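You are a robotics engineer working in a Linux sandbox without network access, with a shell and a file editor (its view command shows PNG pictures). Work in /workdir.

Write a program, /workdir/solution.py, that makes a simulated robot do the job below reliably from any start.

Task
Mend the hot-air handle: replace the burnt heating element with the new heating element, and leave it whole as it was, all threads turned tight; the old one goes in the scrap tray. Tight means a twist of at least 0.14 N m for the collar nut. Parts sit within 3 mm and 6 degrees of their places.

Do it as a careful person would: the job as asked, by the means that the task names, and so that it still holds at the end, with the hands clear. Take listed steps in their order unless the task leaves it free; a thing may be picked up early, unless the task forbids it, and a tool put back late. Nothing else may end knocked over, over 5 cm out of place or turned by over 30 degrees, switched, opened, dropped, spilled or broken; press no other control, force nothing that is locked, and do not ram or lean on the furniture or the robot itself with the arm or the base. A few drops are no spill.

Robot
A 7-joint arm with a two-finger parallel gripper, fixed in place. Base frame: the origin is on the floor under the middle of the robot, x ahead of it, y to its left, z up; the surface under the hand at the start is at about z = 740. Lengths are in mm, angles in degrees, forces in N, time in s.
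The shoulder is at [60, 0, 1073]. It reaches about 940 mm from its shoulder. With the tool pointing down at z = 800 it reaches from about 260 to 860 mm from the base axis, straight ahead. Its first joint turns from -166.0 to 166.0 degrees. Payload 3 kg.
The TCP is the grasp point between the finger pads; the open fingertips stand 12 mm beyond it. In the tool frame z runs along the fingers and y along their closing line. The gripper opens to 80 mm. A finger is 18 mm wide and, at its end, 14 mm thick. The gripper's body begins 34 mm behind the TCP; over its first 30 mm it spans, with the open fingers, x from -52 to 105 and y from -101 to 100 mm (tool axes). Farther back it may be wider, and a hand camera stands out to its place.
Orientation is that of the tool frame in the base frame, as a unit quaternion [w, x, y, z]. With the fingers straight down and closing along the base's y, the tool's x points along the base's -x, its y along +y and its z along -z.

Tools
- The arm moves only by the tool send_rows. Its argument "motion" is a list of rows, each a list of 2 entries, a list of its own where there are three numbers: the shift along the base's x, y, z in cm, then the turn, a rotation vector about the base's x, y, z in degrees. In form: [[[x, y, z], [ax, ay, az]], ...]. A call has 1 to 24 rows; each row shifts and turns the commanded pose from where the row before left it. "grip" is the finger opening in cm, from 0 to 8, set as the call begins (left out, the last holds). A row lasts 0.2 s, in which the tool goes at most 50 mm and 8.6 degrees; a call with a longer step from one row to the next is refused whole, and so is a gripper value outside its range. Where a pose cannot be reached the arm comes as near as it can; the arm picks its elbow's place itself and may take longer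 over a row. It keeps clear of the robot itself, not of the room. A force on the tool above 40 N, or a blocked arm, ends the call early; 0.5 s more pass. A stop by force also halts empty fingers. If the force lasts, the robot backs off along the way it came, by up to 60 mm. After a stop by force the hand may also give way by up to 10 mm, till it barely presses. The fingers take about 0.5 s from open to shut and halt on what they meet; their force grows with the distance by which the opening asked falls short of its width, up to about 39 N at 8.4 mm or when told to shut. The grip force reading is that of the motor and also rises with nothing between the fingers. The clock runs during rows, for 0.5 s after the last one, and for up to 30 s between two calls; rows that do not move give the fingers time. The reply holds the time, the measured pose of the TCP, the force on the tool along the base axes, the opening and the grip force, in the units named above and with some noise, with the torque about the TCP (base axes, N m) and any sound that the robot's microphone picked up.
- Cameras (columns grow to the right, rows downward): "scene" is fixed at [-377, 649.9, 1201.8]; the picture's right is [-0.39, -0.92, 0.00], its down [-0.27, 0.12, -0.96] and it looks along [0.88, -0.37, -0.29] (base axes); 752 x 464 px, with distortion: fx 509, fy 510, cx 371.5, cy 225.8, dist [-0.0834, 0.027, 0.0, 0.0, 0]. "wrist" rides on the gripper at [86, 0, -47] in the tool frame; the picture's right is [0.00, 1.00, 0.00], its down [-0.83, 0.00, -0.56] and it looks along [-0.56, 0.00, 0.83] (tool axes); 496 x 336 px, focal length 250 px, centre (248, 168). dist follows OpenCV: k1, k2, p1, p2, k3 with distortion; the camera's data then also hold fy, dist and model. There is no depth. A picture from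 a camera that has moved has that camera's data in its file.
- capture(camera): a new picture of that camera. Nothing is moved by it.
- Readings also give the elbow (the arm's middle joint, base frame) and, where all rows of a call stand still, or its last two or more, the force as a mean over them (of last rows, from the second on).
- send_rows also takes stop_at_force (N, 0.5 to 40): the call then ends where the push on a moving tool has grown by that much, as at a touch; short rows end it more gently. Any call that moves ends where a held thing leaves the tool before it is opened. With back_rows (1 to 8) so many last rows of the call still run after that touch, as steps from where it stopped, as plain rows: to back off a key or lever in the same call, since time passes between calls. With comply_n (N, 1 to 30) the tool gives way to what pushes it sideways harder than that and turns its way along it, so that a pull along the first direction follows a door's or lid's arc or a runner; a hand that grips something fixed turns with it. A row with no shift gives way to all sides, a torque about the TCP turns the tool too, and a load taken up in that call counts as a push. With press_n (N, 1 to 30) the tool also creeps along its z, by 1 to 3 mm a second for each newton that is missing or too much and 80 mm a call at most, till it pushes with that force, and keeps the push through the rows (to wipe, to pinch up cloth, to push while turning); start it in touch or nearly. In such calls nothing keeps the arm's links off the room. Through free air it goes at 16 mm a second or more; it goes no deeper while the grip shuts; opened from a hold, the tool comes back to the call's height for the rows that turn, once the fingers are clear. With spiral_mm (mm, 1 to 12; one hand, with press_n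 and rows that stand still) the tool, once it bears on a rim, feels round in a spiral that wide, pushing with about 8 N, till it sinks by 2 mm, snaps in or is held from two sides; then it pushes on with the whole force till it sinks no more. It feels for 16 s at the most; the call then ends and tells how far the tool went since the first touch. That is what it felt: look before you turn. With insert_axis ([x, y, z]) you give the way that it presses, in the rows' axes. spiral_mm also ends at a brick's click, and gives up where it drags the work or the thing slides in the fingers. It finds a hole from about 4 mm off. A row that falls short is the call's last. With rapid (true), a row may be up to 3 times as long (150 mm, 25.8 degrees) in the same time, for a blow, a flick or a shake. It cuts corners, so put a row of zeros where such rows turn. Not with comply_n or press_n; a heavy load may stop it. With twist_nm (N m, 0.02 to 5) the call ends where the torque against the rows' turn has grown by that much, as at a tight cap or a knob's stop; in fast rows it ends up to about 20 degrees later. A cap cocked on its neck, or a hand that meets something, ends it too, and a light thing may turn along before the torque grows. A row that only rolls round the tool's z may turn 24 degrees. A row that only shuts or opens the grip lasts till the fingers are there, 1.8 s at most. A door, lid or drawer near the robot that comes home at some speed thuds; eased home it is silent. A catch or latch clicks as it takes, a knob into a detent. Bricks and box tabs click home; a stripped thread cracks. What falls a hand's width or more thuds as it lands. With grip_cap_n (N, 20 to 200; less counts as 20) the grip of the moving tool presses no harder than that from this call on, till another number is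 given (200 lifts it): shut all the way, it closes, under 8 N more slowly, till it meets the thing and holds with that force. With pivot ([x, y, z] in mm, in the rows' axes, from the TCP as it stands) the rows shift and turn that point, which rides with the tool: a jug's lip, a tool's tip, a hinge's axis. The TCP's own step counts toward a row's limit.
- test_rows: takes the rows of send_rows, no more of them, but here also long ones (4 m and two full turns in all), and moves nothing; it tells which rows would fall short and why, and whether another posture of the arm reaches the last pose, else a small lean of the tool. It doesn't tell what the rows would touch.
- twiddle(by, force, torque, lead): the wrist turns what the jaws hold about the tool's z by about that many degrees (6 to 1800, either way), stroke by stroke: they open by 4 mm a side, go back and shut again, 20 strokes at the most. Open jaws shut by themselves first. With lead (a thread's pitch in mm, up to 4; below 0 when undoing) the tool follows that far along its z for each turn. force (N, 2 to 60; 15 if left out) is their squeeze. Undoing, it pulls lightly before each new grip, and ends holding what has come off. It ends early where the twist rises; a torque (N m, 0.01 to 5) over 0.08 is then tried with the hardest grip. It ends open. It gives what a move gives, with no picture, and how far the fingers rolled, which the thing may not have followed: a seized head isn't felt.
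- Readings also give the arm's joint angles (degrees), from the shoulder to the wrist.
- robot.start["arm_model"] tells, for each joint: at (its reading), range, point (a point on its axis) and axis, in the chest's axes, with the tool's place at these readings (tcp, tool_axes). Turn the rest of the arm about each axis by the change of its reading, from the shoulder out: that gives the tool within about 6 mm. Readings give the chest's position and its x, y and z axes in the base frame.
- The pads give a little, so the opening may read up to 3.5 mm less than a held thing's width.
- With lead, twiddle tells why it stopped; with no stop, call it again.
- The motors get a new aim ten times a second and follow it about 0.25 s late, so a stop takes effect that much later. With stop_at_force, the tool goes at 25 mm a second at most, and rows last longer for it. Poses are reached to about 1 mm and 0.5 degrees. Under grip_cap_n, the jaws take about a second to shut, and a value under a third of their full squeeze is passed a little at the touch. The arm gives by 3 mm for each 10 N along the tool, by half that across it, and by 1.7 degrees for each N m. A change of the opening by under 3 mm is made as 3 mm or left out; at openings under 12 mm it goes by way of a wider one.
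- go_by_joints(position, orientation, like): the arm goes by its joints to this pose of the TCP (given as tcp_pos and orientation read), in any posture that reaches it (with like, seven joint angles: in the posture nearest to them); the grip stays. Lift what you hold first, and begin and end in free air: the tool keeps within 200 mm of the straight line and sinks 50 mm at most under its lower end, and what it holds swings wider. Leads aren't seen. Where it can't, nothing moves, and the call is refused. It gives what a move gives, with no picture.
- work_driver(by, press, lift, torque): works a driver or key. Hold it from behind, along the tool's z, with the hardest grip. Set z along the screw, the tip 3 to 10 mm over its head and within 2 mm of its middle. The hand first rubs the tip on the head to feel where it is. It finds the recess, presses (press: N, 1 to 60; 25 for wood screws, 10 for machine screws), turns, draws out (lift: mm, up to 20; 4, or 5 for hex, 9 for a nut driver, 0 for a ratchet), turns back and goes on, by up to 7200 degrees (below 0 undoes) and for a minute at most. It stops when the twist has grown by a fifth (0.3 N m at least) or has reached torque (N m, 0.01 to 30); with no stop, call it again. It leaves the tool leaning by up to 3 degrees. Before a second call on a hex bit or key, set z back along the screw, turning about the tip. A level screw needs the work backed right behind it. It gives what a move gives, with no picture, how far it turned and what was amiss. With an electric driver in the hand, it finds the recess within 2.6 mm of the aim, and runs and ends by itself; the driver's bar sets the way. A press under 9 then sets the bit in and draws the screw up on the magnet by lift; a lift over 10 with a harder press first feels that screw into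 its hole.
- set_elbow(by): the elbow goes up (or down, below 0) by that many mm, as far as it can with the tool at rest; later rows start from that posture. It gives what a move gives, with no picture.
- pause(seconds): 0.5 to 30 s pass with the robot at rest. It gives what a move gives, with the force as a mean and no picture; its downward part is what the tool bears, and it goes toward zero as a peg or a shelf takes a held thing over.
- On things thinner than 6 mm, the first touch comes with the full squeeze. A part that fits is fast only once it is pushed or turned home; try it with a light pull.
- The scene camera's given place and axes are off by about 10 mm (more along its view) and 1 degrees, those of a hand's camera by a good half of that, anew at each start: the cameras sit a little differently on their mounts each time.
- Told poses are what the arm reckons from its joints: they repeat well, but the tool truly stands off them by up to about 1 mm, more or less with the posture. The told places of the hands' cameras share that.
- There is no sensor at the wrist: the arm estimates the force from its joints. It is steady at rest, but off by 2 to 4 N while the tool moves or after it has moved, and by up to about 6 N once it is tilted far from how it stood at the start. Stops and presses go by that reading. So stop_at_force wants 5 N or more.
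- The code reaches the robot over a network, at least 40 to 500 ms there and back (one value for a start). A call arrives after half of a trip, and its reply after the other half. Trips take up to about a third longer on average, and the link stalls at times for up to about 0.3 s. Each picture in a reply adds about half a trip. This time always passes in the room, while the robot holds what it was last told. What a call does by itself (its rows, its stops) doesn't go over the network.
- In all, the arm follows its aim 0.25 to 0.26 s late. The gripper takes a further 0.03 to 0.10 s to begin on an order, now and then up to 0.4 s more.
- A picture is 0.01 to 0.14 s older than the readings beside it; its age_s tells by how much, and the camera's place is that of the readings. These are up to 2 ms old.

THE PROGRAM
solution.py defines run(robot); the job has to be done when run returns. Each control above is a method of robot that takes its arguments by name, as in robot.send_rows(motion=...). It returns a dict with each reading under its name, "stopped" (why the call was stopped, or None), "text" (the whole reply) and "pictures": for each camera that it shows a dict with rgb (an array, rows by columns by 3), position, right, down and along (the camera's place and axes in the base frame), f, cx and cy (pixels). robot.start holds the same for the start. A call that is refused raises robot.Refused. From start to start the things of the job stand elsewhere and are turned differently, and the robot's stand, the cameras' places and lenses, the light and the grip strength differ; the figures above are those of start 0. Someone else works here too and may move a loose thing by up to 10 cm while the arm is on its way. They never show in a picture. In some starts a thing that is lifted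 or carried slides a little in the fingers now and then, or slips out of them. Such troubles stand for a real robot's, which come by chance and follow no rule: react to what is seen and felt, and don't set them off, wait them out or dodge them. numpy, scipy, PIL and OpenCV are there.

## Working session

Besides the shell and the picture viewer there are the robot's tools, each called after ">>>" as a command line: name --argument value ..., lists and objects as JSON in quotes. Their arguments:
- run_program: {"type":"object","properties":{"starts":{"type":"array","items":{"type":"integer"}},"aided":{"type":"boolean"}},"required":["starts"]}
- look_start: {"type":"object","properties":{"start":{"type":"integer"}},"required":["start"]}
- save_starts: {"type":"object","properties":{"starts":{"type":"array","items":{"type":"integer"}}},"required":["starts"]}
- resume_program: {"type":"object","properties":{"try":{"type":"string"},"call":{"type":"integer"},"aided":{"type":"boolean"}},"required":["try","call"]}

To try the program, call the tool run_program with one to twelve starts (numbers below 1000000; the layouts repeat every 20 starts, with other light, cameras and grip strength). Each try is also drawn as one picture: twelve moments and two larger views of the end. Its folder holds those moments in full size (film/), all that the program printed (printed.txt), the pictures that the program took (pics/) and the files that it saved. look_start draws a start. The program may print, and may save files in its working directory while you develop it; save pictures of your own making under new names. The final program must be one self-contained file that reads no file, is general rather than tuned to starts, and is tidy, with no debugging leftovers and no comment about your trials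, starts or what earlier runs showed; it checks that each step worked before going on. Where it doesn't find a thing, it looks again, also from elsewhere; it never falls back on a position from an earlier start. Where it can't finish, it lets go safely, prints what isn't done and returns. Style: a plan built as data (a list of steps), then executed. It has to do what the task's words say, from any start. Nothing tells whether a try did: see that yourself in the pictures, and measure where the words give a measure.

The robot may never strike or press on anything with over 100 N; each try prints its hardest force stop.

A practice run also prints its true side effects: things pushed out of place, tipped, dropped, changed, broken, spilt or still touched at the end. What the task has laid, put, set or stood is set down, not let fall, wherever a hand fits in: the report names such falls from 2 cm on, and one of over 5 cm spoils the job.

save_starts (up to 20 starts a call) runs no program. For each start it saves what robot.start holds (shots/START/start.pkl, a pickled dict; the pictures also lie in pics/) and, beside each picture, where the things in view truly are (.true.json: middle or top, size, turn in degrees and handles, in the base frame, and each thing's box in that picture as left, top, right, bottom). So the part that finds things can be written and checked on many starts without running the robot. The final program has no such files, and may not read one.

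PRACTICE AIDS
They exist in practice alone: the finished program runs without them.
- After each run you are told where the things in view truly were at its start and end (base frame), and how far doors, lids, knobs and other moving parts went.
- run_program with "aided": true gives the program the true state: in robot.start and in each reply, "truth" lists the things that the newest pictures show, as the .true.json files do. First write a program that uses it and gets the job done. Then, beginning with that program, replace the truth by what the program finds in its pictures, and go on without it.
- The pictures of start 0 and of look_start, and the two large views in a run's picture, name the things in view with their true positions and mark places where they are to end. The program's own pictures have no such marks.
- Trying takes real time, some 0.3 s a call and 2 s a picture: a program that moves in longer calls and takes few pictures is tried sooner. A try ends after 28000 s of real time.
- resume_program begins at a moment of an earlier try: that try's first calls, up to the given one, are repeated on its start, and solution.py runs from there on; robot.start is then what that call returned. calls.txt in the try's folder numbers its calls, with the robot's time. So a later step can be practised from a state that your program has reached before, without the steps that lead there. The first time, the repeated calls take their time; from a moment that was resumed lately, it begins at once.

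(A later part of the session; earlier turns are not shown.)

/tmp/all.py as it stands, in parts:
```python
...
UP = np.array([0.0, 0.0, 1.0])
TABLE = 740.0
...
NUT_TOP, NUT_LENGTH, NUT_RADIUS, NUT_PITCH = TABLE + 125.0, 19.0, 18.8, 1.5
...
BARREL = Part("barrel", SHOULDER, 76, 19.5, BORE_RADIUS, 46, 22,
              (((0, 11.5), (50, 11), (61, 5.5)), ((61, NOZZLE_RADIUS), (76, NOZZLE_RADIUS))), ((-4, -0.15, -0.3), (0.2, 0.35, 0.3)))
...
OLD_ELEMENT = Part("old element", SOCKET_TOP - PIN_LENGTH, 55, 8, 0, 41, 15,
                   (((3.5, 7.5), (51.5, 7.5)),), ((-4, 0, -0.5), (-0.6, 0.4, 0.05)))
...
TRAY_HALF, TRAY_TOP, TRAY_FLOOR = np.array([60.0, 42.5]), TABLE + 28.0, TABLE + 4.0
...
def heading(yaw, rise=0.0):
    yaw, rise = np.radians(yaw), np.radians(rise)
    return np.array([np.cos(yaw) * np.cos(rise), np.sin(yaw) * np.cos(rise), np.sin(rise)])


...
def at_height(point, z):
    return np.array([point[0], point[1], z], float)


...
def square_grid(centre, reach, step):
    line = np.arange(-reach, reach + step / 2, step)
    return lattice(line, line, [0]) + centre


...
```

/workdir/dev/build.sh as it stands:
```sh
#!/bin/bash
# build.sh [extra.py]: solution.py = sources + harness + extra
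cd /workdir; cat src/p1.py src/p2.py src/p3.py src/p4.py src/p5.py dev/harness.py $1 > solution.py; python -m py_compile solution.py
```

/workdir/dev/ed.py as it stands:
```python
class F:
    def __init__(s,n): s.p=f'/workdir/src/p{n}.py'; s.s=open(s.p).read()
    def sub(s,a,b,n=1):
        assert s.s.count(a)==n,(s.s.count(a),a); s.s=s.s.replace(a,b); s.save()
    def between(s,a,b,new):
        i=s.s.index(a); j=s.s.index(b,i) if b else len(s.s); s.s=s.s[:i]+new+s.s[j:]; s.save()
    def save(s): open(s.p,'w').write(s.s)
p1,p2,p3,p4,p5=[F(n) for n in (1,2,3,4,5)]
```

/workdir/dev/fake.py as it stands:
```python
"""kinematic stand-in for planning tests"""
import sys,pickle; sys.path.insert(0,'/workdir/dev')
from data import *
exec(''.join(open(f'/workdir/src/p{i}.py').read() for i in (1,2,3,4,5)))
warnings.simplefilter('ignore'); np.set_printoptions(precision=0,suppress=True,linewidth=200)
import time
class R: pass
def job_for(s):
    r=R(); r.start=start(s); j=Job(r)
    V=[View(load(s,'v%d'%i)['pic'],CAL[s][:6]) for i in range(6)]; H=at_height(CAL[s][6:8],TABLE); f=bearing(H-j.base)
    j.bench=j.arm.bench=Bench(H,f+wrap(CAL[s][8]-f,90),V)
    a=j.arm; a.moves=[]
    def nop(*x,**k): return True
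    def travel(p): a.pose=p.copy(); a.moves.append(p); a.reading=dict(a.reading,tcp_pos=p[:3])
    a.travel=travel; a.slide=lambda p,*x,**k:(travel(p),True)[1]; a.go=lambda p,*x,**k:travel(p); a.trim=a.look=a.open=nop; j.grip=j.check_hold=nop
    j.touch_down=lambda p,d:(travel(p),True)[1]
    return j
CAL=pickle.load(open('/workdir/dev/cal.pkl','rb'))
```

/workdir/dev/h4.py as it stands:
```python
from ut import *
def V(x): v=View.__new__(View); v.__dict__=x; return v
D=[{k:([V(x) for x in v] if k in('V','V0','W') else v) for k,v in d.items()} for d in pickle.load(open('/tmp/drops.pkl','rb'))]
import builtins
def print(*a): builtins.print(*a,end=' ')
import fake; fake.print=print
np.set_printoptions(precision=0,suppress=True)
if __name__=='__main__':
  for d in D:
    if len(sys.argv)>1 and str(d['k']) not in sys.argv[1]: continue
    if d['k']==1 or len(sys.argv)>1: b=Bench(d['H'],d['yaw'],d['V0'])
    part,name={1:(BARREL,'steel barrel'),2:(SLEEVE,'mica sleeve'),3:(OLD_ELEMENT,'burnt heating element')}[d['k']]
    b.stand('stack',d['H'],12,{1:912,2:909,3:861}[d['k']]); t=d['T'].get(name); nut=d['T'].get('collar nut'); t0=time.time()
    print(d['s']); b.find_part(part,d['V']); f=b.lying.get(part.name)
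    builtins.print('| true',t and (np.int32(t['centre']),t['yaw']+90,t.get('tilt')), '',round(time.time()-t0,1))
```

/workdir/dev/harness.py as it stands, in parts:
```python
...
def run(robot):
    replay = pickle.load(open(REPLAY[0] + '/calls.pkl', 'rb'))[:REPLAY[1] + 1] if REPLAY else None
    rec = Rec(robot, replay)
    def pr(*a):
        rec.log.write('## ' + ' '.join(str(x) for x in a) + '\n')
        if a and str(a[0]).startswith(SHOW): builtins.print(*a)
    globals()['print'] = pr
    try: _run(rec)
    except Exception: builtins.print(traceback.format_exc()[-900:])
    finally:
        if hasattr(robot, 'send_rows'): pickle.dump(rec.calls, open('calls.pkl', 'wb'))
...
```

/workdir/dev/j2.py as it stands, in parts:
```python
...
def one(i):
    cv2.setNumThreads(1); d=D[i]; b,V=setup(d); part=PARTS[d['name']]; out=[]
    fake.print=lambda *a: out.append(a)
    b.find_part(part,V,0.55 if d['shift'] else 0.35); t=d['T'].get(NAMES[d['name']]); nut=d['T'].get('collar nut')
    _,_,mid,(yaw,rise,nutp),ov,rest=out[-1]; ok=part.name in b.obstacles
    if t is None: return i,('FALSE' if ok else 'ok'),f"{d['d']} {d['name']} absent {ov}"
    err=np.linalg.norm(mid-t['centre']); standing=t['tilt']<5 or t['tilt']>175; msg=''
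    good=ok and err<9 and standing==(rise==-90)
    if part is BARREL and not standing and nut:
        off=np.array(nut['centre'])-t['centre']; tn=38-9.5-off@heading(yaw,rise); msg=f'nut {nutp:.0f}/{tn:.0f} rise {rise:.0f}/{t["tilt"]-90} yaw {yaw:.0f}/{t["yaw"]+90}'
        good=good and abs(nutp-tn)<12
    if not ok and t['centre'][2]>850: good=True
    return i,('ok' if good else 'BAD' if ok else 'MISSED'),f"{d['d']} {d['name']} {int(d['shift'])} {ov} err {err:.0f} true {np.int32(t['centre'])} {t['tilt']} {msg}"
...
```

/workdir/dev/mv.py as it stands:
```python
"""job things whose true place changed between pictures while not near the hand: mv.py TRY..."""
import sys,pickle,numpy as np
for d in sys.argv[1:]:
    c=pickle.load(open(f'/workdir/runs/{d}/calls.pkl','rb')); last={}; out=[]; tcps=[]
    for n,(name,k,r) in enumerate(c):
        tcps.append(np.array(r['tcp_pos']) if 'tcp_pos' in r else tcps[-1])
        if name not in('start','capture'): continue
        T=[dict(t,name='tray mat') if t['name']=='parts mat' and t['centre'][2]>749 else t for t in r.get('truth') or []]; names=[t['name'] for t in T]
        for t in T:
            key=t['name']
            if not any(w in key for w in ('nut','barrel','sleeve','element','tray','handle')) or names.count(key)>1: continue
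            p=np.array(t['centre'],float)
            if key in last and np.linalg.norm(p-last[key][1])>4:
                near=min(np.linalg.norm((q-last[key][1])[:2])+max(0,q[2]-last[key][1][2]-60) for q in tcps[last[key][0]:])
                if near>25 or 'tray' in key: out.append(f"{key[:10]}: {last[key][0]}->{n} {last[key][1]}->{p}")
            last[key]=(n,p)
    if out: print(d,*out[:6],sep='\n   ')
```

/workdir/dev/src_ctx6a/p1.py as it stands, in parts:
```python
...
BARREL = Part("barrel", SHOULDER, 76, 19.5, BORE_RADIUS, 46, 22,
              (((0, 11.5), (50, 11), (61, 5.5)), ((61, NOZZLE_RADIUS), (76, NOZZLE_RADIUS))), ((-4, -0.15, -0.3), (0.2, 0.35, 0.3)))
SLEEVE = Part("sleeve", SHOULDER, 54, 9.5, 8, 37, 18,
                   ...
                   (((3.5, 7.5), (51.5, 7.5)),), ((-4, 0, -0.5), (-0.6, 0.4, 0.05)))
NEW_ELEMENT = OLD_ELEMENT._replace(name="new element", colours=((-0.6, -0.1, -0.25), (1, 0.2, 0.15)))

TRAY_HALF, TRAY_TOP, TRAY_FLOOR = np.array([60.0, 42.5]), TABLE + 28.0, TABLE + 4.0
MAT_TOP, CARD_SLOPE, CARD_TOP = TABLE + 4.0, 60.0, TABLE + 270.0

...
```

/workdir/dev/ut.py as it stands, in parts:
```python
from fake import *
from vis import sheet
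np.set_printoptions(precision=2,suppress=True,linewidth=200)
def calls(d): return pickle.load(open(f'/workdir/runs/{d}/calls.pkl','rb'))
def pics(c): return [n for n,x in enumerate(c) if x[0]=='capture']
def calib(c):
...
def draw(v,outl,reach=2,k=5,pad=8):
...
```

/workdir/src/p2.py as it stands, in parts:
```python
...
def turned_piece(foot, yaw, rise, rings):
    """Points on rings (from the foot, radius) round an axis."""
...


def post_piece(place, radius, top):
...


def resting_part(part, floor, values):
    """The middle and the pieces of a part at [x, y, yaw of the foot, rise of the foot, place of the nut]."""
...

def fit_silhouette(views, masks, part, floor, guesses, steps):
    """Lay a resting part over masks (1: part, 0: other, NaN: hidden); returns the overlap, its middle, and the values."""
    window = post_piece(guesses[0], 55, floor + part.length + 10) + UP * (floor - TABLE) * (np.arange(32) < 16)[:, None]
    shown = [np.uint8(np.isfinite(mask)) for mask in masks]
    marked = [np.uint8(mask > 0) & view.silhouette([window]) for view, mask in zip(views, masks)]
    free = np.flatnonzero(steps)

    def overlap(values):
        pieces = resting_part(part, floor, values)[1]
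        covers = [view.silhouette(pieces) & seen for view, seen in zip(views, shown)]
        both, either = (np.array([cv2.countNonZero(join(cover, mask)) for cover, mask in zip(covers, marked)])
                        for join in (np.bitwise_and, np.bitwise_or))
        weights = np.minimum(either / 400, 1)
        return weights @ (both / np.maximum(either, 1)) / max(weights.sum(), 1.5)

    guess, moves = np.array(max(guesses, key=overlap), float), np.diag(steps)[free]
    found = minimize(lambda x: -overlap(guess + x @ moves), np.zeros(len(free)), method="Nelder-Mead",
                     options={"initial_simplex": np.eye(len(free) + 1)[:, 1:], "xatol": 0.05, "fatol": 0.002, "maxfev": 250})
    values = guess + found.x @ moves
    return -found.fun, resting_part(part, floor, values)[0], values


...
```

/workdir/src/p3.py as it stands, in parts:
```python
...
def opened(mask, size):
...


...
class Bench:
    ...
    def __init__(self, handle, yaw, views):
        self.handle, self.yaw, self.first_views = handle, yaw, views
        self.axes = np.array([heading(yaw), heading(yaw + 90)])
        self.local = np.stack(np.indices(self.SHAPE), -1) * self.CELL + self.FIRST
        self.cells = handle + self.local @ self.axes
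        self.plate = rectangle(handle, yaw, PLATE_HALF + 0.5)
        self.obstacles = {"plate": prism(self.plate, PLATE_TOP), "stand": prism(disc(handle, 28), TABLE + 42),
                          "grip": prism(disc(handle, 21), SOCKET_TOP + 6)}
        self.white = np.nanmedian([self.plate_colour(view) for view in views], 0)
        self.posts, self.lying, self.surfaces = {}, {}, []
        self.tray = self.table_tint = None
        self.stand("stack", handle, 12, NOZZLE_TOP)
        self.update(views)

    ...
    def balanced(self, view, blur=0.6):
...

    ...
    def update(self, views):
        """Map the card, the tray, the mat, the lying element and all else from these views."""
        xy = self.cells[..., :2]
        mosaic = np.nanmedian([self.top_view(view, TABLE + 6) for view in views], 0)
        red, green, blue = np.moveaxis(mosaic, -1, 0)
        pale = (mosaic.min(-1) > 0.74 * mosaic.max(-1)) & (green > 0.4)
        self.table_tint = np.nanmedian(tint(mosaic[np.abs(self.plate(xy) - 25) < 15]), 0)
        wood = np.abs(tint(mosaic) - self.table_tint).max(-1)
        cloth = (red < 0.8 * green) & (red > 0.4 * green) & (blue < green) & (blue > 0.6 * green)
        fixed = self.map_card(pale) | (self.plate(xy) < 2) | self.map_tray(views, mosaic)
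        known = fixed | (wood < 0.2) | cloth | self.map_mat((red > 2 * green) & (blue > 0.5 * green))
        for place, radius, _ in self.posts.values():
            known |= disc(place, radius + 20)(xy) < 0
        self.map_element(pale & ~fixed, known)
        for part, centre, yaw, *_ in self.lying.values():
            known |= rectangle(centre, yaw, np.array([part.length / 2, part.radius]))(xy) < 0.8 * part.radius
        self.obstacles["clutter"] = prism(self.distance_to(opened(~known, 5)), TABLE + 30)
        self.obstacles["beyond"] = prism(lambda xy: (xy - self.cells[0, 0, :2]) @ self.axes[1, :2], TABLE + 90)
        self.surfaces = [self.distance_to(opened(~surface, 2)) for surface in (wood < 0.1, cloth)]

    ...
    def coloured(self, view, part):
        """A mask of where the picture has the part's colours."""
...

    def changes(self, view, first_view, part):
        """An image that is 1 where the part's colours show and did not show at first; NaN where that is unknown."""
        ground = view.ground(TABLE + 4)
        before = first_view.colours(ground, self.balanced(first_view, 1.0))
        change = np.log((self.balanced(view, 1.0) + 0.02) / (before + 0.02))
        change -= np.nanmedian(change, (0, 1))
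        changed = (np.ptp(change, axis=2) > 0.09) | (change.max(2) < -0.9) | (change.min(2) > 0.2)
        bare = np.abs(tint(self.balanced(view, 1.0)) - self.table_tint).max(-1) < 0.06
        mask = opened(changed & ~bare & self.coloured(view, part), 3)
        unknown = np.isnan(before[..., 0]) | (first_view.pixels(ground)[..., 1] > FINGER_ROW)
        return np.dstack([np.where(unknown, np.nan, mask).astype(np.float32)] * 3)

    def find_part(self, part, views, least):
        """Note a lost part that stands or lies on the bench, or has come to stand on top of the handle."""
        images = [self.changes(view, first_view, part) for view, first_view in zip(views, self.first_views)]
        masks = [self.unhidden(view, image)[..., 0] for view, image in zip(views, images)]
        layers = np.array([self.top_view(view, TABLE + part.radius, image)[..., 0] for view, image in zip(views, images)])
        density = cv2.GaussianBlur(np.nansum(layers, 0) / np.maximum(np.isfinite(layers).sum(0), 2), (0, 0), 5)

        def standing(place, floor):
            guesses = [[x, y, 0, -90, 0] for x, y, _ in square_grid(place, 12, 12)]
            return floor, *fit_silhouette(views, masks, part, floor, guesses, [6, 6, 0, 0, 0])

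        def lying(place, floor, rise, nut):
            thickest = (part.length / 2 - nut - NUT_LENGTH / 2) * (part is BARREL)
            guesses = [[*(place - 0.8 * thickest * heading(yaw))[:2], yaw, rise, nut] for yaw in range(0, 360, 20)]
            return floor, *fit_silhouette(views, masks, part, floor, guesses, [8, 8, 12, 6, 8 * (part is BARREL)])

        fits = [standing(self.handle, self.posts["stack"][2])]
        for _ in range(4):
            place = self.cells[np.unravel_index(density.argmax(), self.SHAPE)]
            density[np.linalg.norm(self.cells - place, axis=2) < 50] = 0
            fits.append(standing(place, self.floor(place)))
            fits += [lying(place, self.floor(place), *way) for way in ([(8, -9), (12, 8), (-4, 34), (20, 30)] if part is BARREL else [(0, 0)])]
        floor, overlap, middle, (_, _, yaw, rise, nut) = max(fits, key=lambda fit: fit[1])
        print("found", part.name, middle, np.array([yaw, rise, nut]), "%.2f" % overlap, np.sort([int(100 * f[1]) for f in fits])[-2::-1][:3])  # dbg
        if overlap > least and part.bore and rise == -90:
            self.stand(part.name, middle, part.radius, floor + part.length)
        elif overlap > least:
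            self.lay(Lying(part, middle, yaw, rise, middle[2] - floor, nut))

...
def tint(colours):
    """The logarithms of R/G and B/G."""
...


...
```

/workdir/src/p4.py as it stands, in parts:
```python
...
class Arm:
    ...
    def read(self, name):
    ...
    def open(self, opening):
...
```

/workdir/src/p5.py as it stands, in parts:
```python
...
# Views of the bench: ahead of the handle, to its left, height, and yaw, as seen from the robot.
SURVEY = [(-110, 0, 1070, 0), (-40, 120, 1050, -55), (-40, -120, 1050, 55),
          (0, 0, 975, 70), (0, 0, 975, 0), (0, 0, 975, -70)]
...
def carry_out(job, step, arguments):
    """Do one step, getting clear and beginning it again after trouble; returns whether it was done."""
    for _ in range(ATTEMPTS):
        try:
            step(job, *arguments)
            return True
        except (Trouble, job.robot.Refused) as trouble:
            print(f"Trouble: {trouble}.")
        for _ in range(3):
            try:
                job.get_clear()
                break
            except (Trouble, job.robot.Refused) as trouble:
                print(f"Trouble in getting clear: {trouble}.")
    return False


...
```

View /workdir/dev/m0.png

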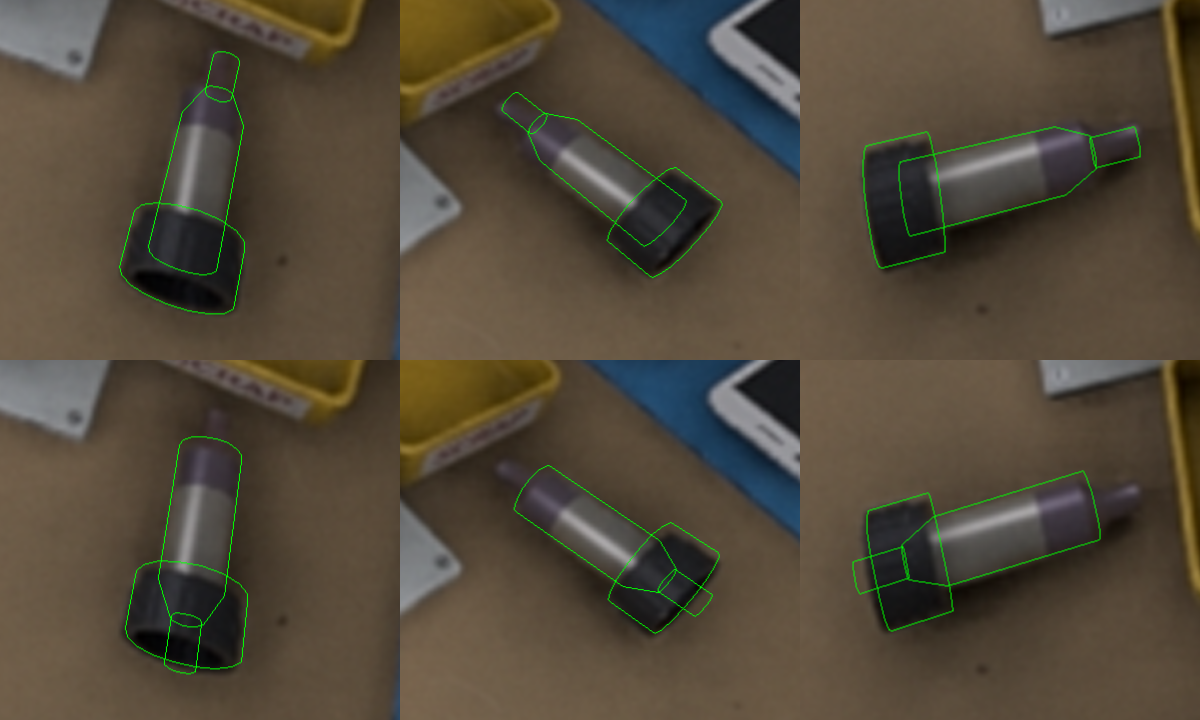

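```bash
cd /workdir/dev; cat > e_.py <<'EOF'
from ed import *
p2.sub('''def fit_silhouette(views, masks, part, floor, guesses, steps):
    """Lay a resting part over masks (1: part, 0: other, NaN: hidden); returns the overlap, its middle, and the values."""
    window = post_piece(guesses[0], 55, floor + part.length + 10) + UP * (floor - TABLE) * (np.arange(32) < 16)[:, None]
''','''def fit_silhouette(views, masks, part, spot, guesses, steps):
    """Lay a part that rests near a spot over masks (1: part, 0: other, NaN: hidden).

    Returns the overlap, the part's middle, and the values for resting_part.
    """
    floor, window = spot[2], turned_piece(spot, 0, 90, ((0, part.length), (part.length + 10, 35)))
''')
p3.between("        def standing(place, floor):","        floor, overlap, middle, (_,",'''        def standing(spot):
            guesses = [[x, y, 0, -90, 0] for x, y, _ in square_grid(spot, 12, 12)]
            return spot[2], *fit_silhouette(views, masks, part, spot, guesses, [6, 6, 0, 0, 0])

        def lying(spot, rise, nut):
            thickest = (part.length / 2 - nut - NUT_LENGTH / 2) * (part is BARREL)
            guesses = [[*(spot - 0.8 * thickest * heading(yaw))[:2], yaw, rise, nut] for yaw in range(0, 360, 20)]
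            return spot[2], *fit_silhouette(views, masks, part, spot, guesses, [8, 8, 12, 6, 8 * (part is BARREL)])

        fits = [standing(at_height(self.handle, self.posts["stack"][2]))]
        for _ in range(4):
            place = self.cells[np.unravel_index(density.argmax(), self.SHAPE)]
            density[np.linalg.norm(self.cells - place, axis=2) < 50] = 0
            spot = at_height(place, self.floor(place))
            fits += [standing(spot)] + [lying(spot, *way) for way in (BARREL_RESTS if part is BARREL else [(0, 0)])]
''')
p1.sub('''NEW_ELEMENT = OLD_ELEMENT''','''NEW_ELEMENT = OLD_ELEMENT''')
p1.sub('''
TRAY_HALF,''','''BARREL_RESTS = ((8, -9), (12, 8), (-4, 34), (20, 30))  # how the barrel may lie: the rise of its foot, the place of the nut

TRAY_HALF,''')
p1.sub("((-4, -0.15, -0.3), (0.2, 0.35, 0.3))","((-4, -0.45, -0.3), (0.2, 0.35, 0.3))")
p3.sub('''        self.table_tint = np.nanmedian(tint(mosaic[np.abs(self.plate(xy) - 25) < 15]), 0)
        wood = np.abs(tint(mosaic) - self.table_tint).max(-1)
''','''        self.wood = np.nanmedian(mosaic[np.abs(self.plate(xy) - 25) < 15], 0)
        wood = np.abs(tint(mosaic / self.wood)).max(-1)
''')
p3.sub("self.tray = self.table_tint = None","self.tray = self.wood = None")
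p3.between("        change = np.log((self.balanced(view, 1.0)","        unknown =",'''        now = self.balanced(view, 1.0)
        change = np.log((now + 0.02) / (before + 0.02))
        change -= np.nanmedian(change, (0, 1))
        changed = (np.ptp(change, axis=2) > 0.09) | (change.max(2) < -0.9) | (change.min(2) > 0.2)
        bare = (np.abs(tint(now / self.wood)).max(2) < 0.07) & (now[..., 1] > 0.75 * self.wood[1])
        mask = opened(changed & ~bare & self.coloured(view, part), 3)
''')
EOF
python e_.py; OMP_NUM_THREADS=1 OPENBLAS_NUM_THREADS=1 python j2.py -v > /tmp/o.txt 2>&1;  grep -v "^[0-9]* ok" /tmp/o.txt | cut -c1-105 | sed 's/_start/_/; s/ true / /'; grep "^[0-9]* ok" /tmp/o.txt | grep -oE " (absent )?0\.[0-9]+" | tr '\n' ' '
```

```text
20 MISSED 029_19 new element 0 0.08 err 493 [329 741 747] 90 
21 MISSED 029_19 new element 1 0.46 err 524 [329 741 747] 90 
25 MISSED 030_51 new element 0 0.08 err 325 [336 658 747] 90 
30 FALSE 036_46 barrel absent 0.83
31 FALSE 036_46 barrel absent 0.85
47 52 66
 0.85  0.86  0.85  0.83  0.87  0.86  absent 0.06  absent 0.22  absent 0.13  absent 0.20  0.84  0.29  0.80  0.70  0.76  0.86  0.85  0.91  0.91  0.79  0.81  0.83  0.73  0.75  0.88  0.38  0.80  0.59  0.88  0.85  0.88  0.84  0.88  0.74  0.19  0.54  0.83  0.83  0.38  0.70  0.58  0.81  0.81  0.85  0.60  0.68  0.83 
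```

```bash
cd /workdir/dev; sed -i 's/absent {ov}"/absent {ov} {mid}"/' j2.py; python j2.py 30 31 | head -2; sed -i "s/b.find_part(part,d\['V'\])/b.find_part(part,d['V'],0.35)/" h4.py; python h4.py 2>&1 | sed -E 's/np.int32|array|, dtype=int32|found|np.float64//g; s/ +/ /g' | cut -c1-130
```

```text
30 FALSE 036_start46 barrel absent 0.83 [427. 343. 756.]
31 FALSE 036_start46 barrel absent 0.85 [428. 336. 756.]
25 barrel [223. 350. 757.] [146. 11. 9.] 0.89 [87 87 85] | true (([223, 350, 755]), 104.0, 102) 2.9
25 sleeve [116. 323. 749.] [22. -1. 0.] 0.06 [5 4 4] | true (([291, 532, 885]), 45.0, 0) 1.1
26 barrel [486. -19. 757.] [99. 10. 11.] 0.87 [83 82 81] | true (([487, -20, 755]), -85.0, 102) 2.8
26 sleeve [438. 39. 767.] [ 0. -90. 0.] 0.64 [41 5 5] | true (([438, 39, 767]), 0.0, 0) 1.0
26 old element [591. 43. 748.] [173. -2. 0.] 0.54 [40 37 34] | true (([590, 42, 753]), -1.0, 104) 1.0
28 barrel [375. 162. 758.] [350. 7. 14.] 0.86 [83 81 76] | true (([375, 162, 756]), -16.0, 105) 3.1
28 sleeve [234. 250. 764.] [143. -39. 0.] 0.07 [2 1 1] | true (([482, 170, 885]), 1.0, 0) 0.9
29 barrel [246. 271. 762.] [294. 27. -6.] 0.23 [22 18 15] | true (([233, 446, 14]), 48.0, 101) 2.7
29 sleeve [217. 517. 767.] [ 0. -90. 0.] 0.65 [44 4 4] | true (([218, 517, 767]), 45.0, 0) 0.9
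29 old element [393. 560. 749.] [49. -3. 0.] 0.55 [35 30 23] | true (([393, 554, 748]), 230.0, 90) 0.9
30 barrel [210. 538. 950.] [ 0. -90. 0.] 0.36 [33 30 29] | true (([220, 545, 961]), 3.0, 2) 3.0
31 barrel [170. 501. 778.] [ 0. -90. 0.] 0.80 [78 60 60] | true (([169, 501, 778]), 45.0, 0) 3.1
31 sleeve [187. 549. 749.] [115. -0. 0.] 0.73 [59 40 33] | true (([186, 550, 749]), -64.0, 90) 1.1
31 old element [377. 538. 752.] [142. 2. 0.] 0.68 [29 20 20] | true (([375, 538, 752]), -43.0, 90) 0.9
32 barrel [278. 344. 759.] [327. -3. 32.] 0.89 [88 81 80] | true (([278, 343, 757]), 149.0, 85) 3.0
32 sleeve [279. 426. 749.] [74. -1. 0.] 0.86 [52 42 37] | true (([279, 425, 749]), 255.0, 90) 0.9
32 old element [453. 467. 753.] [-1. -3. 0.] 0.69 [42 41 30] | true (([459, 465, 752]), 180.0, 90) 0.9
33 barrel [342. 468. 778.] [ 0. -90. 0.] 0.85 [63 62 55] | true (([342, 468, 778]), 47.0, 0) 2.7
33 sleeve [ 99. 502. 751.] [146. -4. 0.] 0.23 [18 12 10] | true (([362, 603, 885]), 47.0, 0) 0.8
34 barrel [208. 569. 761.] [ 2. 16. 31.] 0.78 [77 76 70] | true (([207, 570, 759]), -25.0, 112) 2.5
34 sleeve [411. 479. 771.] [ 0. -90. 0.] 0.05 [3 3 3] | true (([326, 567, 885]), 45.0, 0) 0.9
35 barrel [ 195. -393. 778.] [ 0. -90. 0.] 0.80 [65 64 63] | true (([ 195, -392, 778]), 270.0, 0) 2.8
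35 sleeve [ 175. -442. 774.] [ 0. -90. 0.] 0.42 [37 11 9] | true (([ 176, -441, 775]), 270.0, 0) 1.0
35 old element [ 99. -511. 766.] [91. 45. 0.] 0.72 [45 20 15] | true (([ 98, -515, 762]), 255.0, 53) 1.0
```

```bash
cd /workdir/dev; cat > e_.py <<'EOF'
from ed import *
p5.sub("SURVEY = [(-110, 0, 1070, 0), (-40, 120, 1050, -55),","SURVEY = [(-110, 0, 1070, 0), (-110, 170, 1070, 0), (-40, 120, 1050, -55),")
p5.sub("except (Trouble, job.robot.Refused) as trouble:\n            print(f\"Trouble: ","except Exception as trouble:  # a refused call or a failed fit is met like any other trouble\n            print(f\"Trouble: ")
p5.sub("except (Trouble, job.robot.Refused) as trouble:","except Exception as trouble:")
EOF
python e_.py; python mv.py $(cd ../runs; ls -d 030* 036*) 2>&1 | tail -5 | cut -c1-200; cd ..; python - <<'EOF'
s=open('dev/harness.py').read()
if 'format_exc' in s and 'TRACE' not in s:
    s=s.replace("        rec.log.write('## ' + ' '.join(str(x) for x in a) + '\\n')\n","        rec.log.write('## ' + ' '.join(str(x) for x in a) + '\\n')\n        e = sys.exc_info()[1]\n        if e is not None and not isinstance(e, Trouble): rec.log.write('## TRACE ' + traceback.format_exc()[-700:] + '\\n'); builtins.print('TRACE', repr(e))\n")
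    open('dev/harness.py','w').write(s)
EOF
grep -c TRACE dev/harness.py; bash dev/build.sh
```

```text
036_start52
   collar nut: 159->165 [366. 356. 759.]->[155. 472. 806.]
   collar nut: 197->203 [155. 472. 759.]->[185. 681. 788.]
1
```

>>> run_program --starts '[55,56,57,58,66,67,68,73,64,63]'

```text
start 55: the program ran to its end; ended at 710 s after 426 calls; force stops 0; side effects: none; picture: runs/037_start55/film.png
truly, at the start (base frame, mm): steel barrel middle [170.0, -482.0, 896.0], turned -180.0 degrees; new heating element middle [166.0, -595.0, 747.0], turned -52.0 degrees; collar nut middle [170.0, -482.0, 856.0], turned 180.0 degrees; scrap top [75.0, -553.0, 744.0], turned 176.0 degrees
truly, at the end (base frame, mm): steel barrel middle [171.0, -482.0, 896.0], turned 180.0 degrees; collar nut middle [170.0, -482.0, 856.0], turned -161.0 degrees; burnt heating element middle [77.0, -551.0, 752.0], turned 176.0 degrees; scrap top [75.0, -553.0, 744.0], turned 176.0 degrees; scrap tray middle [75.0, -553.0, 754.0], turned 176.0 degrees; leaflet middle [125.0, -756.0, 873.0], turned -180.0 degrees; open smartphone middle [-80.0, -494.0, 754.0], turned -180.0 degrees; parts mat middle [291.0, -549.0, 752.0], turned 174.0 degrees; new screen middle [-80.0, -405.0, 752.0], turned -180.0 degrees; parts mat middle [-80.0, -457.0, 745.0], turned -180.0 degrees; red silicone pad middle [-80.0, -583.0, 753.0], turned -180.0 degrees; washer middle [-17.0, -323.0, 752.0], turned -180.0 degrees; washer middle [-59.0, -323.0, 752.0], turned -180.0 degrees
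The handle is mended.

start 56: the program ran to its end; ended at 701 s after 424 calls; force stops 0; side effects: none; picture: runs/037_start56/film.png
truly, at the start (base frame, mm): steel barrel middle [532.0, 170.0, 896.0], turned -90.0 degrees; new heating element middle [598.0, 247.0, 747.0], turned 94.0 degrees; collar nut middle [532.0, 170.0, 856.0], turned -90.0 degrees; scrap top [607.0, 64.0, 744.0], turned -91.0 degrees; washer middle [373.0, -17.0, 752.0], turned -90.0 degrees; washer middle [373.0, -59.0, 752.0], turned -90.0 degrees; new screen middle [455.0, -80.0, 752.0], turned -90.0 degrees; washer middle [373.0, -101.0, 752.0], turned -90.0 degrees
truly, at the end (base frame, mm): steel barrel middle [532.0, 169.0, 896.0], turned -90.0 degrees; collar nut middle [532.0, 170.0, 856.0], turned -76.0 degrees; burnt heating element middle [580.0, 68.0, 752.0], turned -120.0 degrees; scrap top [607.0, 64.0, 744.0], turned -91.0 degrees; scrap tray middle [607.0, 64.0, 754.0], turned -91.0 degrees; leaflet middle [784.0, 140.0, 873.0], turned -90.0 degrees; open smartphone middle [544.0, -80.0, 754.0], turned -90.0 degrees; parts mat middle [603.0, 288.0, 752.0], turned -88.0 degrees; red silicone pad middle [633.0, -80.0, 753.0], turned -90.0 degrees; parts mat middle [507.0, -80.0, 745.0], turned -90.0 degrees; new screen middle [455.0, -80.0, 752.0], turned -90.0 degrees; washer middle [373.0, -17.0, 752.0], turned -90.0 degrees; washer middle [373.0, -59.0, 752.0], turned -90.0 degrees; washer middle [373.0, -101.0, 752.0], turned -90.0 degrees; washer middle [373.0, -143.0, 752.0], turned -90.0 degrees
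The handle is mended.

start 57: the program ran to its end; ended at 965 s after 554 calls; force stops 0; side effects: none; picture: runs/037_start57/film.png
truly, at the start (base frame, mm): steel barrel middle [362.0, 602.0, 896.0], turned -45.0 degrees; new heating element middle [421.0, 663.0, 747.0], turned -33.0 degrees; collar nut middle [362.0, 602.0, 856.0], turned -45.0 degrees; scrap top [499.0, 589.0, 744.0], turned -45.0 degrees
truly, at the end (base frame, mm): steel barrel middle [363.0, 603.0, 896.0], turned -45.0 degrees; collar nut middle [362.0, 602.0, 856.0], turned 12.0 degrees; burnt heating element middle [516.0, 604.0, 752.0], turned 75.0 degrees; scrap top [499.0, 590.0, 744.0], turned -45.0 degrees; scrap tray middle [499.0, 590.0, 754.0], turned -45.0 degrees; open smartphone middle [547.0, 434.0, 754.0], turned -45.0 degrees; leaflet middle [588.0, 777.0, 873.0], turned -47.0 degrees; parts mat middle [379.0, 750.0, 752.0], turned -71.0 degrees; new screen middle [484.0, 371.0, 752.0], turned -45.0 degrees; washer middle [382.0, 358.0, 752.0], turned -45.0 degrees; parts mat middle [521.0, 408.0, 745.0], turned -45.0 degrees; red silicone pad middle [610.0, 497.0, 753.0], turned -45.0 degrees; washer middle [412.0, 328.0, 752.0], turned -45.0 degrees; washer middle [441.0, 298.0, 752.0], turned -45.0 degrees; washer middle [471.0, 269.0, 752.0], turned -45.0 degrees
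Trouble: the barrel sticks on its way down.
The handle is mended.

start 58: the program ran to its end; ended at 801 s after 470 calls; force stops 0; side effects: none; picture: runs/037_start58/film.png
truly, at the start (base frame, mm): steel barrel middle [362.0, 532.0, 896.0], turned -45.0 degrees; new heating element middle [296.0, 425.0, 747.0], turned -156.0 degrees; collar nut middle [362.0, 532.0, 856.0], turned -45.0 degrees; scrap top [500.0, 554.0, 744.0], turned -11.0 degrees
truly, at the end (base frame, mm): steel barrel middle [362.0, 532.0, 896.0], turned -162.0 degrees; collar nut middle [362.0, 532.0, 856.0], turned -146.0 degrees; burnt heating element middle [495.0, 563.0, 752.0], turned -161.0 degrees; scrap top [500.0, 554.0, 744.0], turned -11.0 degrees; scrap tray middle [500.0, 554.0, 754.0], turned -11.0 degrees; open smartphone middle [547.0, 363.0, 754.0], turned -45.0 degrees; parts mat middle [386.0, 690.0, 752.0], turned -54.0 degrees; leaflet middle [608.0, 718.0, 873.0], turned -46.0 degrees; red silicone pad middle [610.0, 426.0, 753.0], turned -45.0 degrees; parts mat middle [521.0, 337.0, 745.0], turned -45.0 degrees; new screen middle [484.0, 301.0, 752.0], turned -45.0 degrees; washer middle [382.0, 287.0, 752.0], turned -45.0 degrees
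The handle is mended.

start 66: the program ran to its end; ended at 976 s after 493 calls; force stops 0; side effects: none; picture: runs/037_start66/film.png
truly, at the start (base frame, mm): steel barrel middle [532.0, 70.0, 896.0], turned -90.0 degrees; new heating element middle [577.0, 171.0, 747.0], turned -119.0 degrees; collar nut middle [532.0, 70.0, 856.0], turned -90.0 degrees; scrap top [599.0, -31.0, 744.0], turned -86.0 degrees; washer middle [373.0, -117.0, 752.0], turned -90.0 degrees
truly, at the end (base frame, mm): steel barrel middle [532.0, 70.0, 896.0], turned -90.0 degrees; collar nut middle [532.0, 70.0, 856.0], turned -69.0 degrees; burnt heating element middle [599.0, -29.0, 752.0], turned -86.0 degrees; scrap top [599.0, -31.0, 744.0], turned -86.0 degrees; scrap tray middle [599.0, -31.0, 754.0], turned -86.0 degrees; parts mat middle [638.0, 79.0, 752.0], turned -92.0 degrees; leaflet middle [797.0, 27.0, 873.0], turned -88.0 degrees; open smartphone middle [544.0, -180.0, 754.0], turned -90.0 degrees; new screen middle [455.0, -180.0, 752.0], turned -90.0 degrees; washer middle [373.0, -117.0, 752.0], turned -90.0 degrees; parts mat middle [507.0, -180.0, 745.0], turned -90.0 degrees; red silicone pad middle [633.0, -180.0, 753.0], turned -90.0 degrees; washer middle [373.0, -159.0, 752.0], turned -90.0 degrees
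Trouble: the sleeve has slipped out of the fingers.
The handle is mended.

start 67: the program ran to its end; ended at 893 s after 524 calls; force stops 0; side effects: none; picture: runs/037_start67/film.png
truly, at the start (base frame, mm): steel barrel middle [682.0, 220.0, 896.0], turned -90.0 degrees; new heating element middle [742.0, 266.0, 748.0], turned -154.0 degrees; collar nut middle [682.0, 220.0, 856.0], turned -90.0 degrees; scrap top [733.0, 121.0, 744.0], turned -96.0 degrees
truly, at the end (base frame, mm): steel barrel middle [682.0, 220.0, 896.0], turned -90.0 degrees; collar nut middle [682.0, 220.0, 856.0], turned -55.0 degrees; burnt heating element middle [728.0, 125.0, 752.0], turned -125.0 degrees; scrap top [733.0, 121.0, 744.0], turned -96.0 degrees; scrap tray middle [733.0, 121.0, 754.0], turned -96.0 degrees; leaflet middle [957.0, 175.0, 873.0], turned -92.0 degrees; open smartphone middle [694.0, -30.0, 754.0], turned -90.0 degrees; parts mat middle [778.0, 326.0, 752.0], turned -102.0 degrees; parts mat middle [657.0, -30.0, 745.0], turned -90.0 degrees; new screen middle [605.0, -30.0, 752.0], turned -90.0 degrees; red silicone pad middle [783.0, -30.0, 753.0], turned -90.0 degrees; washer middle [523.0, 33.0, 752.0], turned -90.0 degrees; washer middle [523.0, -9.0, 752.0], turned -90.0 degrees; washer middle [523.0, -51.0, 752.0], turned -90.0 degrees; washer middle [523.0, -93.0, 752.0], turned -90.0 degrees
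Trouble: the barrel has slipped out of the fingers.
The handle is mended.

start 68: the program ran to its end; ended at 756 s after 434 calls; force stops 0; side effects: none; picture: runs/037_start68/film.png
truly, at the start (base frame, mm): steel barrel middle [482.0, 170.0, 896.0], turned -90.0 degrees; new heating element middle [375.0, 89.0, 747.0], turned 28.0 degrees; collar nut middle [482.0, 170.0, 856.0], turned -90.0 degrees; scrap top [559.0, 66.0, 744.0], turned -85.0 degrees; end fence middle [352.0, -205.0, 750.0], turned 90.0 degrees; clamp bar middle [382.0, -315.0, 745.0], turned 0.0 degrees; washer middle [323.0, -143.0, 752.0], turned -90.0 degrees; open smartphone middle [494.0, -80.0, 754.0], turned -90.0 degrees; clamp bar middle [322.0, -315.0, 745.0], turned 0.0 degrees; new screen middle [405.0, -80.0, 752.0], turned -90.0 degrees; washer middle [323.0, -101.0, 752.0], turned -90.0 degrees; parts mat middle [457.0, -80.0, 745.0], turned -90.0 degrees; red silicone pad middle [583.0, -80.0, 753.0], turned -90.0 degrees
truly, at the end (base frame, mm): steel barrel middle [482.0, 170.0, 896.0], turned -90.0 degrees; collar nut middle [482.0, 170.0, 856.0], turned -77.0 degrees; burnt heating element middle [552.0, 67.0, 752.0], turned -85.0 degrees; scrap top [559.0, 66.0, 744.0], turned -85.0 degrees; scrap tray middle [559.0, 66.0, 754.0], turned -85.0 degrees; parts mat middle [585.0, 239.0, 752.0], turned -120.0 degrees; leaflet middle [773.0, 136.0, 873.0], turned -88.0 degrees; open smartphone middle [494.0, -80.0, 754.0], turned -90.0 degrees; red silicone pad middle [583.0, -80.0, 753.0], turned -90.0 degrees; parts mat middle [457.0, -80.0, 745.0], turned -90.0 degrees; new screen middle [405.0, -80.0, 752.0], turned -90.0 degrees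; washer middle [323.0, -17.0, 752.0], turned -90.0 degrees; washer middle [323.0, -59.0, 752.0], turned -90.0 degrees; washer middle [323.0, -101.0, 752.0], turned -90.0 degrees; washer middle [323.0, -143.0, 752.0], turned -90.0 degrees
The handle is mended.

start 73: the program ran to its end; ended at 868 s after 548 calls; force stops 0; side effects: none; picture: runs/037_start73/film.png
truly, at the start (base frame, mm): steel barrel middle [362.0, 603.0, 896.0], turned -45.0 degrees; new heating element middle [444.0, 763.0, 747.0], turned -167.0 degrees; collar nut middle [362.0, 603.0, 856.0], turned -45.0 degrees; scrap top [474.0, 603.0, 744.0], turned -18.0 degrees
truly, at the end (base frame, mm): steel barrel middle [362.0, 603.0, 896.0], turned -45.0 degrees; collar nut middle [362.0, 603.0, 856.0], turned -45.0 degrees; burnt heating element middle [466.0, 596.0, 752.0], turned -168.0 degrees; scrap top [475.0, 604.0, 744.0], turned -18.0 degrees; scrap tray middle [475.0, 604.0, 754.0], turned -18.0 degrees; parts mat middle [311.0, 700.0, 752.0], turned -38.0 degrees; open smartphone middle [547.0, 434.0, 754.0], turned -45.0 degrees; new screen middle [484.0, 371.0, 752.0], turned -45.0 degrees; washer middle [382.0, 358.0, 752.0], turned -45.0 degrees; parts mat middle [521.0, 408.0, 745.0], turned -45.0 degrees; red silicone pad middle [610.0, 497.0, 753.0], turned -45.0 degrees; leaflet middle [609.0, 795.0, 873.0], turned -44.0 degrees; washer middle [411.0, 328.0, 752.0], turned -45.0 degrees; washer middle [441.0, 299.0, 752.0], turned -45.0 degrees; washer middle [471.0, 269.0, 752.0], turned -45.0 degrees
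Trouble: the new element was not between the fingers.
The handle is mended.

start 64: the program ran to its end; ended at 969 s after 560 calls; force stops 0; side effects: none; picture: runs/037_start64/film.png
truly, at the start (base frame, mm): steel barrel middle [326.0, 638.0, 896.0], turned -45.0 degrees; new heating element middle [280.0, 733.0, 748.0], turned 39.0 degrees; collar nut middle [326.0, 638.0, 856.0], turned -45.0 degrees; scrap top [437.0, 608.0, 744.0], turned -47.0 degrees
truly, at the end (base frame, mm): steel barrel middle [326.0, 638.0, 896.0], turned -46.0 degrees; collar nut middle [326.0, 638.0, 856.0], turned 6.0 degrees; burnt heating element middle [437.0, 639.0, 752.0], turned -37.0 degrees; scrap top [438.0, 609.0, 744.0], turned -47.0 degrees; scrap tray middle [438.0, 609.0, 754.0], turned -47.0 degrees; leaflet middle [553.0, 796.0, 873.0], turned -44.0 degrees; open smartphone middle [512.0, 470.0, 754.0], turned -45.0 degrees; parts mat middle [321.0, 767.0, 752.0], turned -47.0 degrees; new screen middle [449.0, 407.0, 752.0], turned -45.0 degrees; parts mat middle [486.0, 444.0, 745.0], turned -45.0 degrees; washer middle [346.0, 393.0, 752.0], turned -45.0 degrees; red silicone pad middle [575.0, 533.0, 753.0], turned -45.0 degrees; washer middle [376.0, 364.0, 752.0], turned -45.0 degrees; washer middle [406.0, 334.0, 752.0], turned -45.0 degrees; washer middle [435.0, 304.0, 752.0], turned -45.0 degrees
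Trouble: the old element has slipped out of the fingers.
The handle is mended.

start 63: the program ran to its end; ended at 750 s after 431 calls; force stops 0; side effects: none; picture: runs/037_start63/film.png
truly, at the start (base frame, mm): steel barrel middle [256.0, 496.0, 896.0], turned -45.0 degrees; new heating element middle [277.0, 635.0, 747.0], turned 138.0 degrees; collar nut middle [256.0, 496.0, 856.0], turned -45.0 degrees; scrap top [368.0, 467.0, 744.0], turned -36.0 degrees; parts mat middle [192.0, 597.0, 752.0], turned -32.0 degrees
truly, at the end (base frame, mm): steel barrel middle [256.0, 497.0, 896.0], turned -32.0 degrees; collar nut middle [256.0, 496.0, 856.0], turned -84.0 degrees; burnt heating element middle [362.0, 462.0, 752.0], turned -36.0 degrees; scrap top [368.0, 467.0, 744.0], turned -36.0 degrees; scrap tray middle [368.0, 467.0, 754.0], turned -36.0 degrees; leaflet middle [486.0, 667.0, 873.0], turned -42.0 degrees; parts mat middle [192.0, 597.0, 752.0], turned -32.0 degrees; open smartphone middle [441.0, 328.0, 754.0], turned -45.0 degrees; red silicone pad middle [504.0, 391.0, 753.0], turned -45.0 degrees; parts mat middle [415.0, 302.0, 745.0], turned -45.0 degrees; new screen middle [378.0, 265.0, 752.0], turned -45.0 degrees; washer middle [276.0, 252.0, 752.0], turned -45.0 degrees; washer middle [305.0, 222.0, 752.0], turned -45.0 degrees
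The handle is mended.
```

```bash
cd /workdir && ls && ls dev dev/src* | head -120 && wc -l dev/src/*.py src/*.py 2>/dev/null; cat dev/build.sh; cat dev/lg.sh
```

```text
__pycache__
dev
pics
runs
shots
solution.py
src
start0
dev:
build.sh
c1.py
c2.py
c3.py
cal.pkl
d1.py
data.py
dd.py
drop.py
e1.py
e2.py
e3.py
e4.py
e5.py
e6.py
e7.py
e8.py
e9.py
e_.py
ed.py
f2.py
f3.py
f4.py
fake.py
g1.py
g2.py
g3.py
g4.py
g5.py
g6.py
h1.py
h10.py
h11.py
h2.py
h3.py
h4.py
h5.py
h6.py
h7.py
h8.py
h9.py
harness.py
i1.py
i2.py
i3.py
i4.py
i5.py
j1.py
j2.py
j3.py
j4.py
k.py
kin.py
lg.sh
lib.py
m0.png
m1.png
m1.py
m2.png
m2.py
m3.png
mont.py
mv.py
rep.py
rp.py
s10.png
s12.png
s15.png
s2.png
s5.png
s9.png
sh.py
sift.pkl
src_ctx4a
src_ctx5a
src_ctx6a
t1.py
t2.py
t3.py
t4.py
ut.py
v.png
vis.py
x1.py
x2.py
x3.py

dev/src_ctx4a:
p1.py
p2.py
p3.py
p4.py
p5.py

dev/src_ctx5a:
p1.py
p2.py
p3.py
p4.py
p5.py

dev/src_ctx6a:
p1.py
p2.py
p3.py
p4.py
p5.py
  193 src/p1.py
  330 src/p2.py
  301 src/p3.py
  237 src/p4.py
  789 src/p5.py
 1850 total
#!/bin/bash
# build.sh [extra.py]: solution.py = sources + harness + extra
cd /workdir; cat src/p1.py src/p2.py src/p3.py src/p4.py src/p5.py dev/harness.py $1 > solution.py; python -m py_compile solution.py
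#!/bin/bash
# lg.sh PREFIX [pattern]: the troubles of some tries
for d in /workdir/runs/$1*; do echo "== $(basename $d)"; grep -E "^## (${2:-Trouble|DROP|found|Stopped|miss|twists})" $d/log.txt | sed -E 's/^## //; s/(twists [0-9]+) .* (\S+ \S+)$/\1 \2/; s/Not done: (.{30}).*/\1/; s/^miss.*/miss/' | uniq -c | sed -E 's/^ +1 //; s/^ +//' | cut -c1-130; done
```

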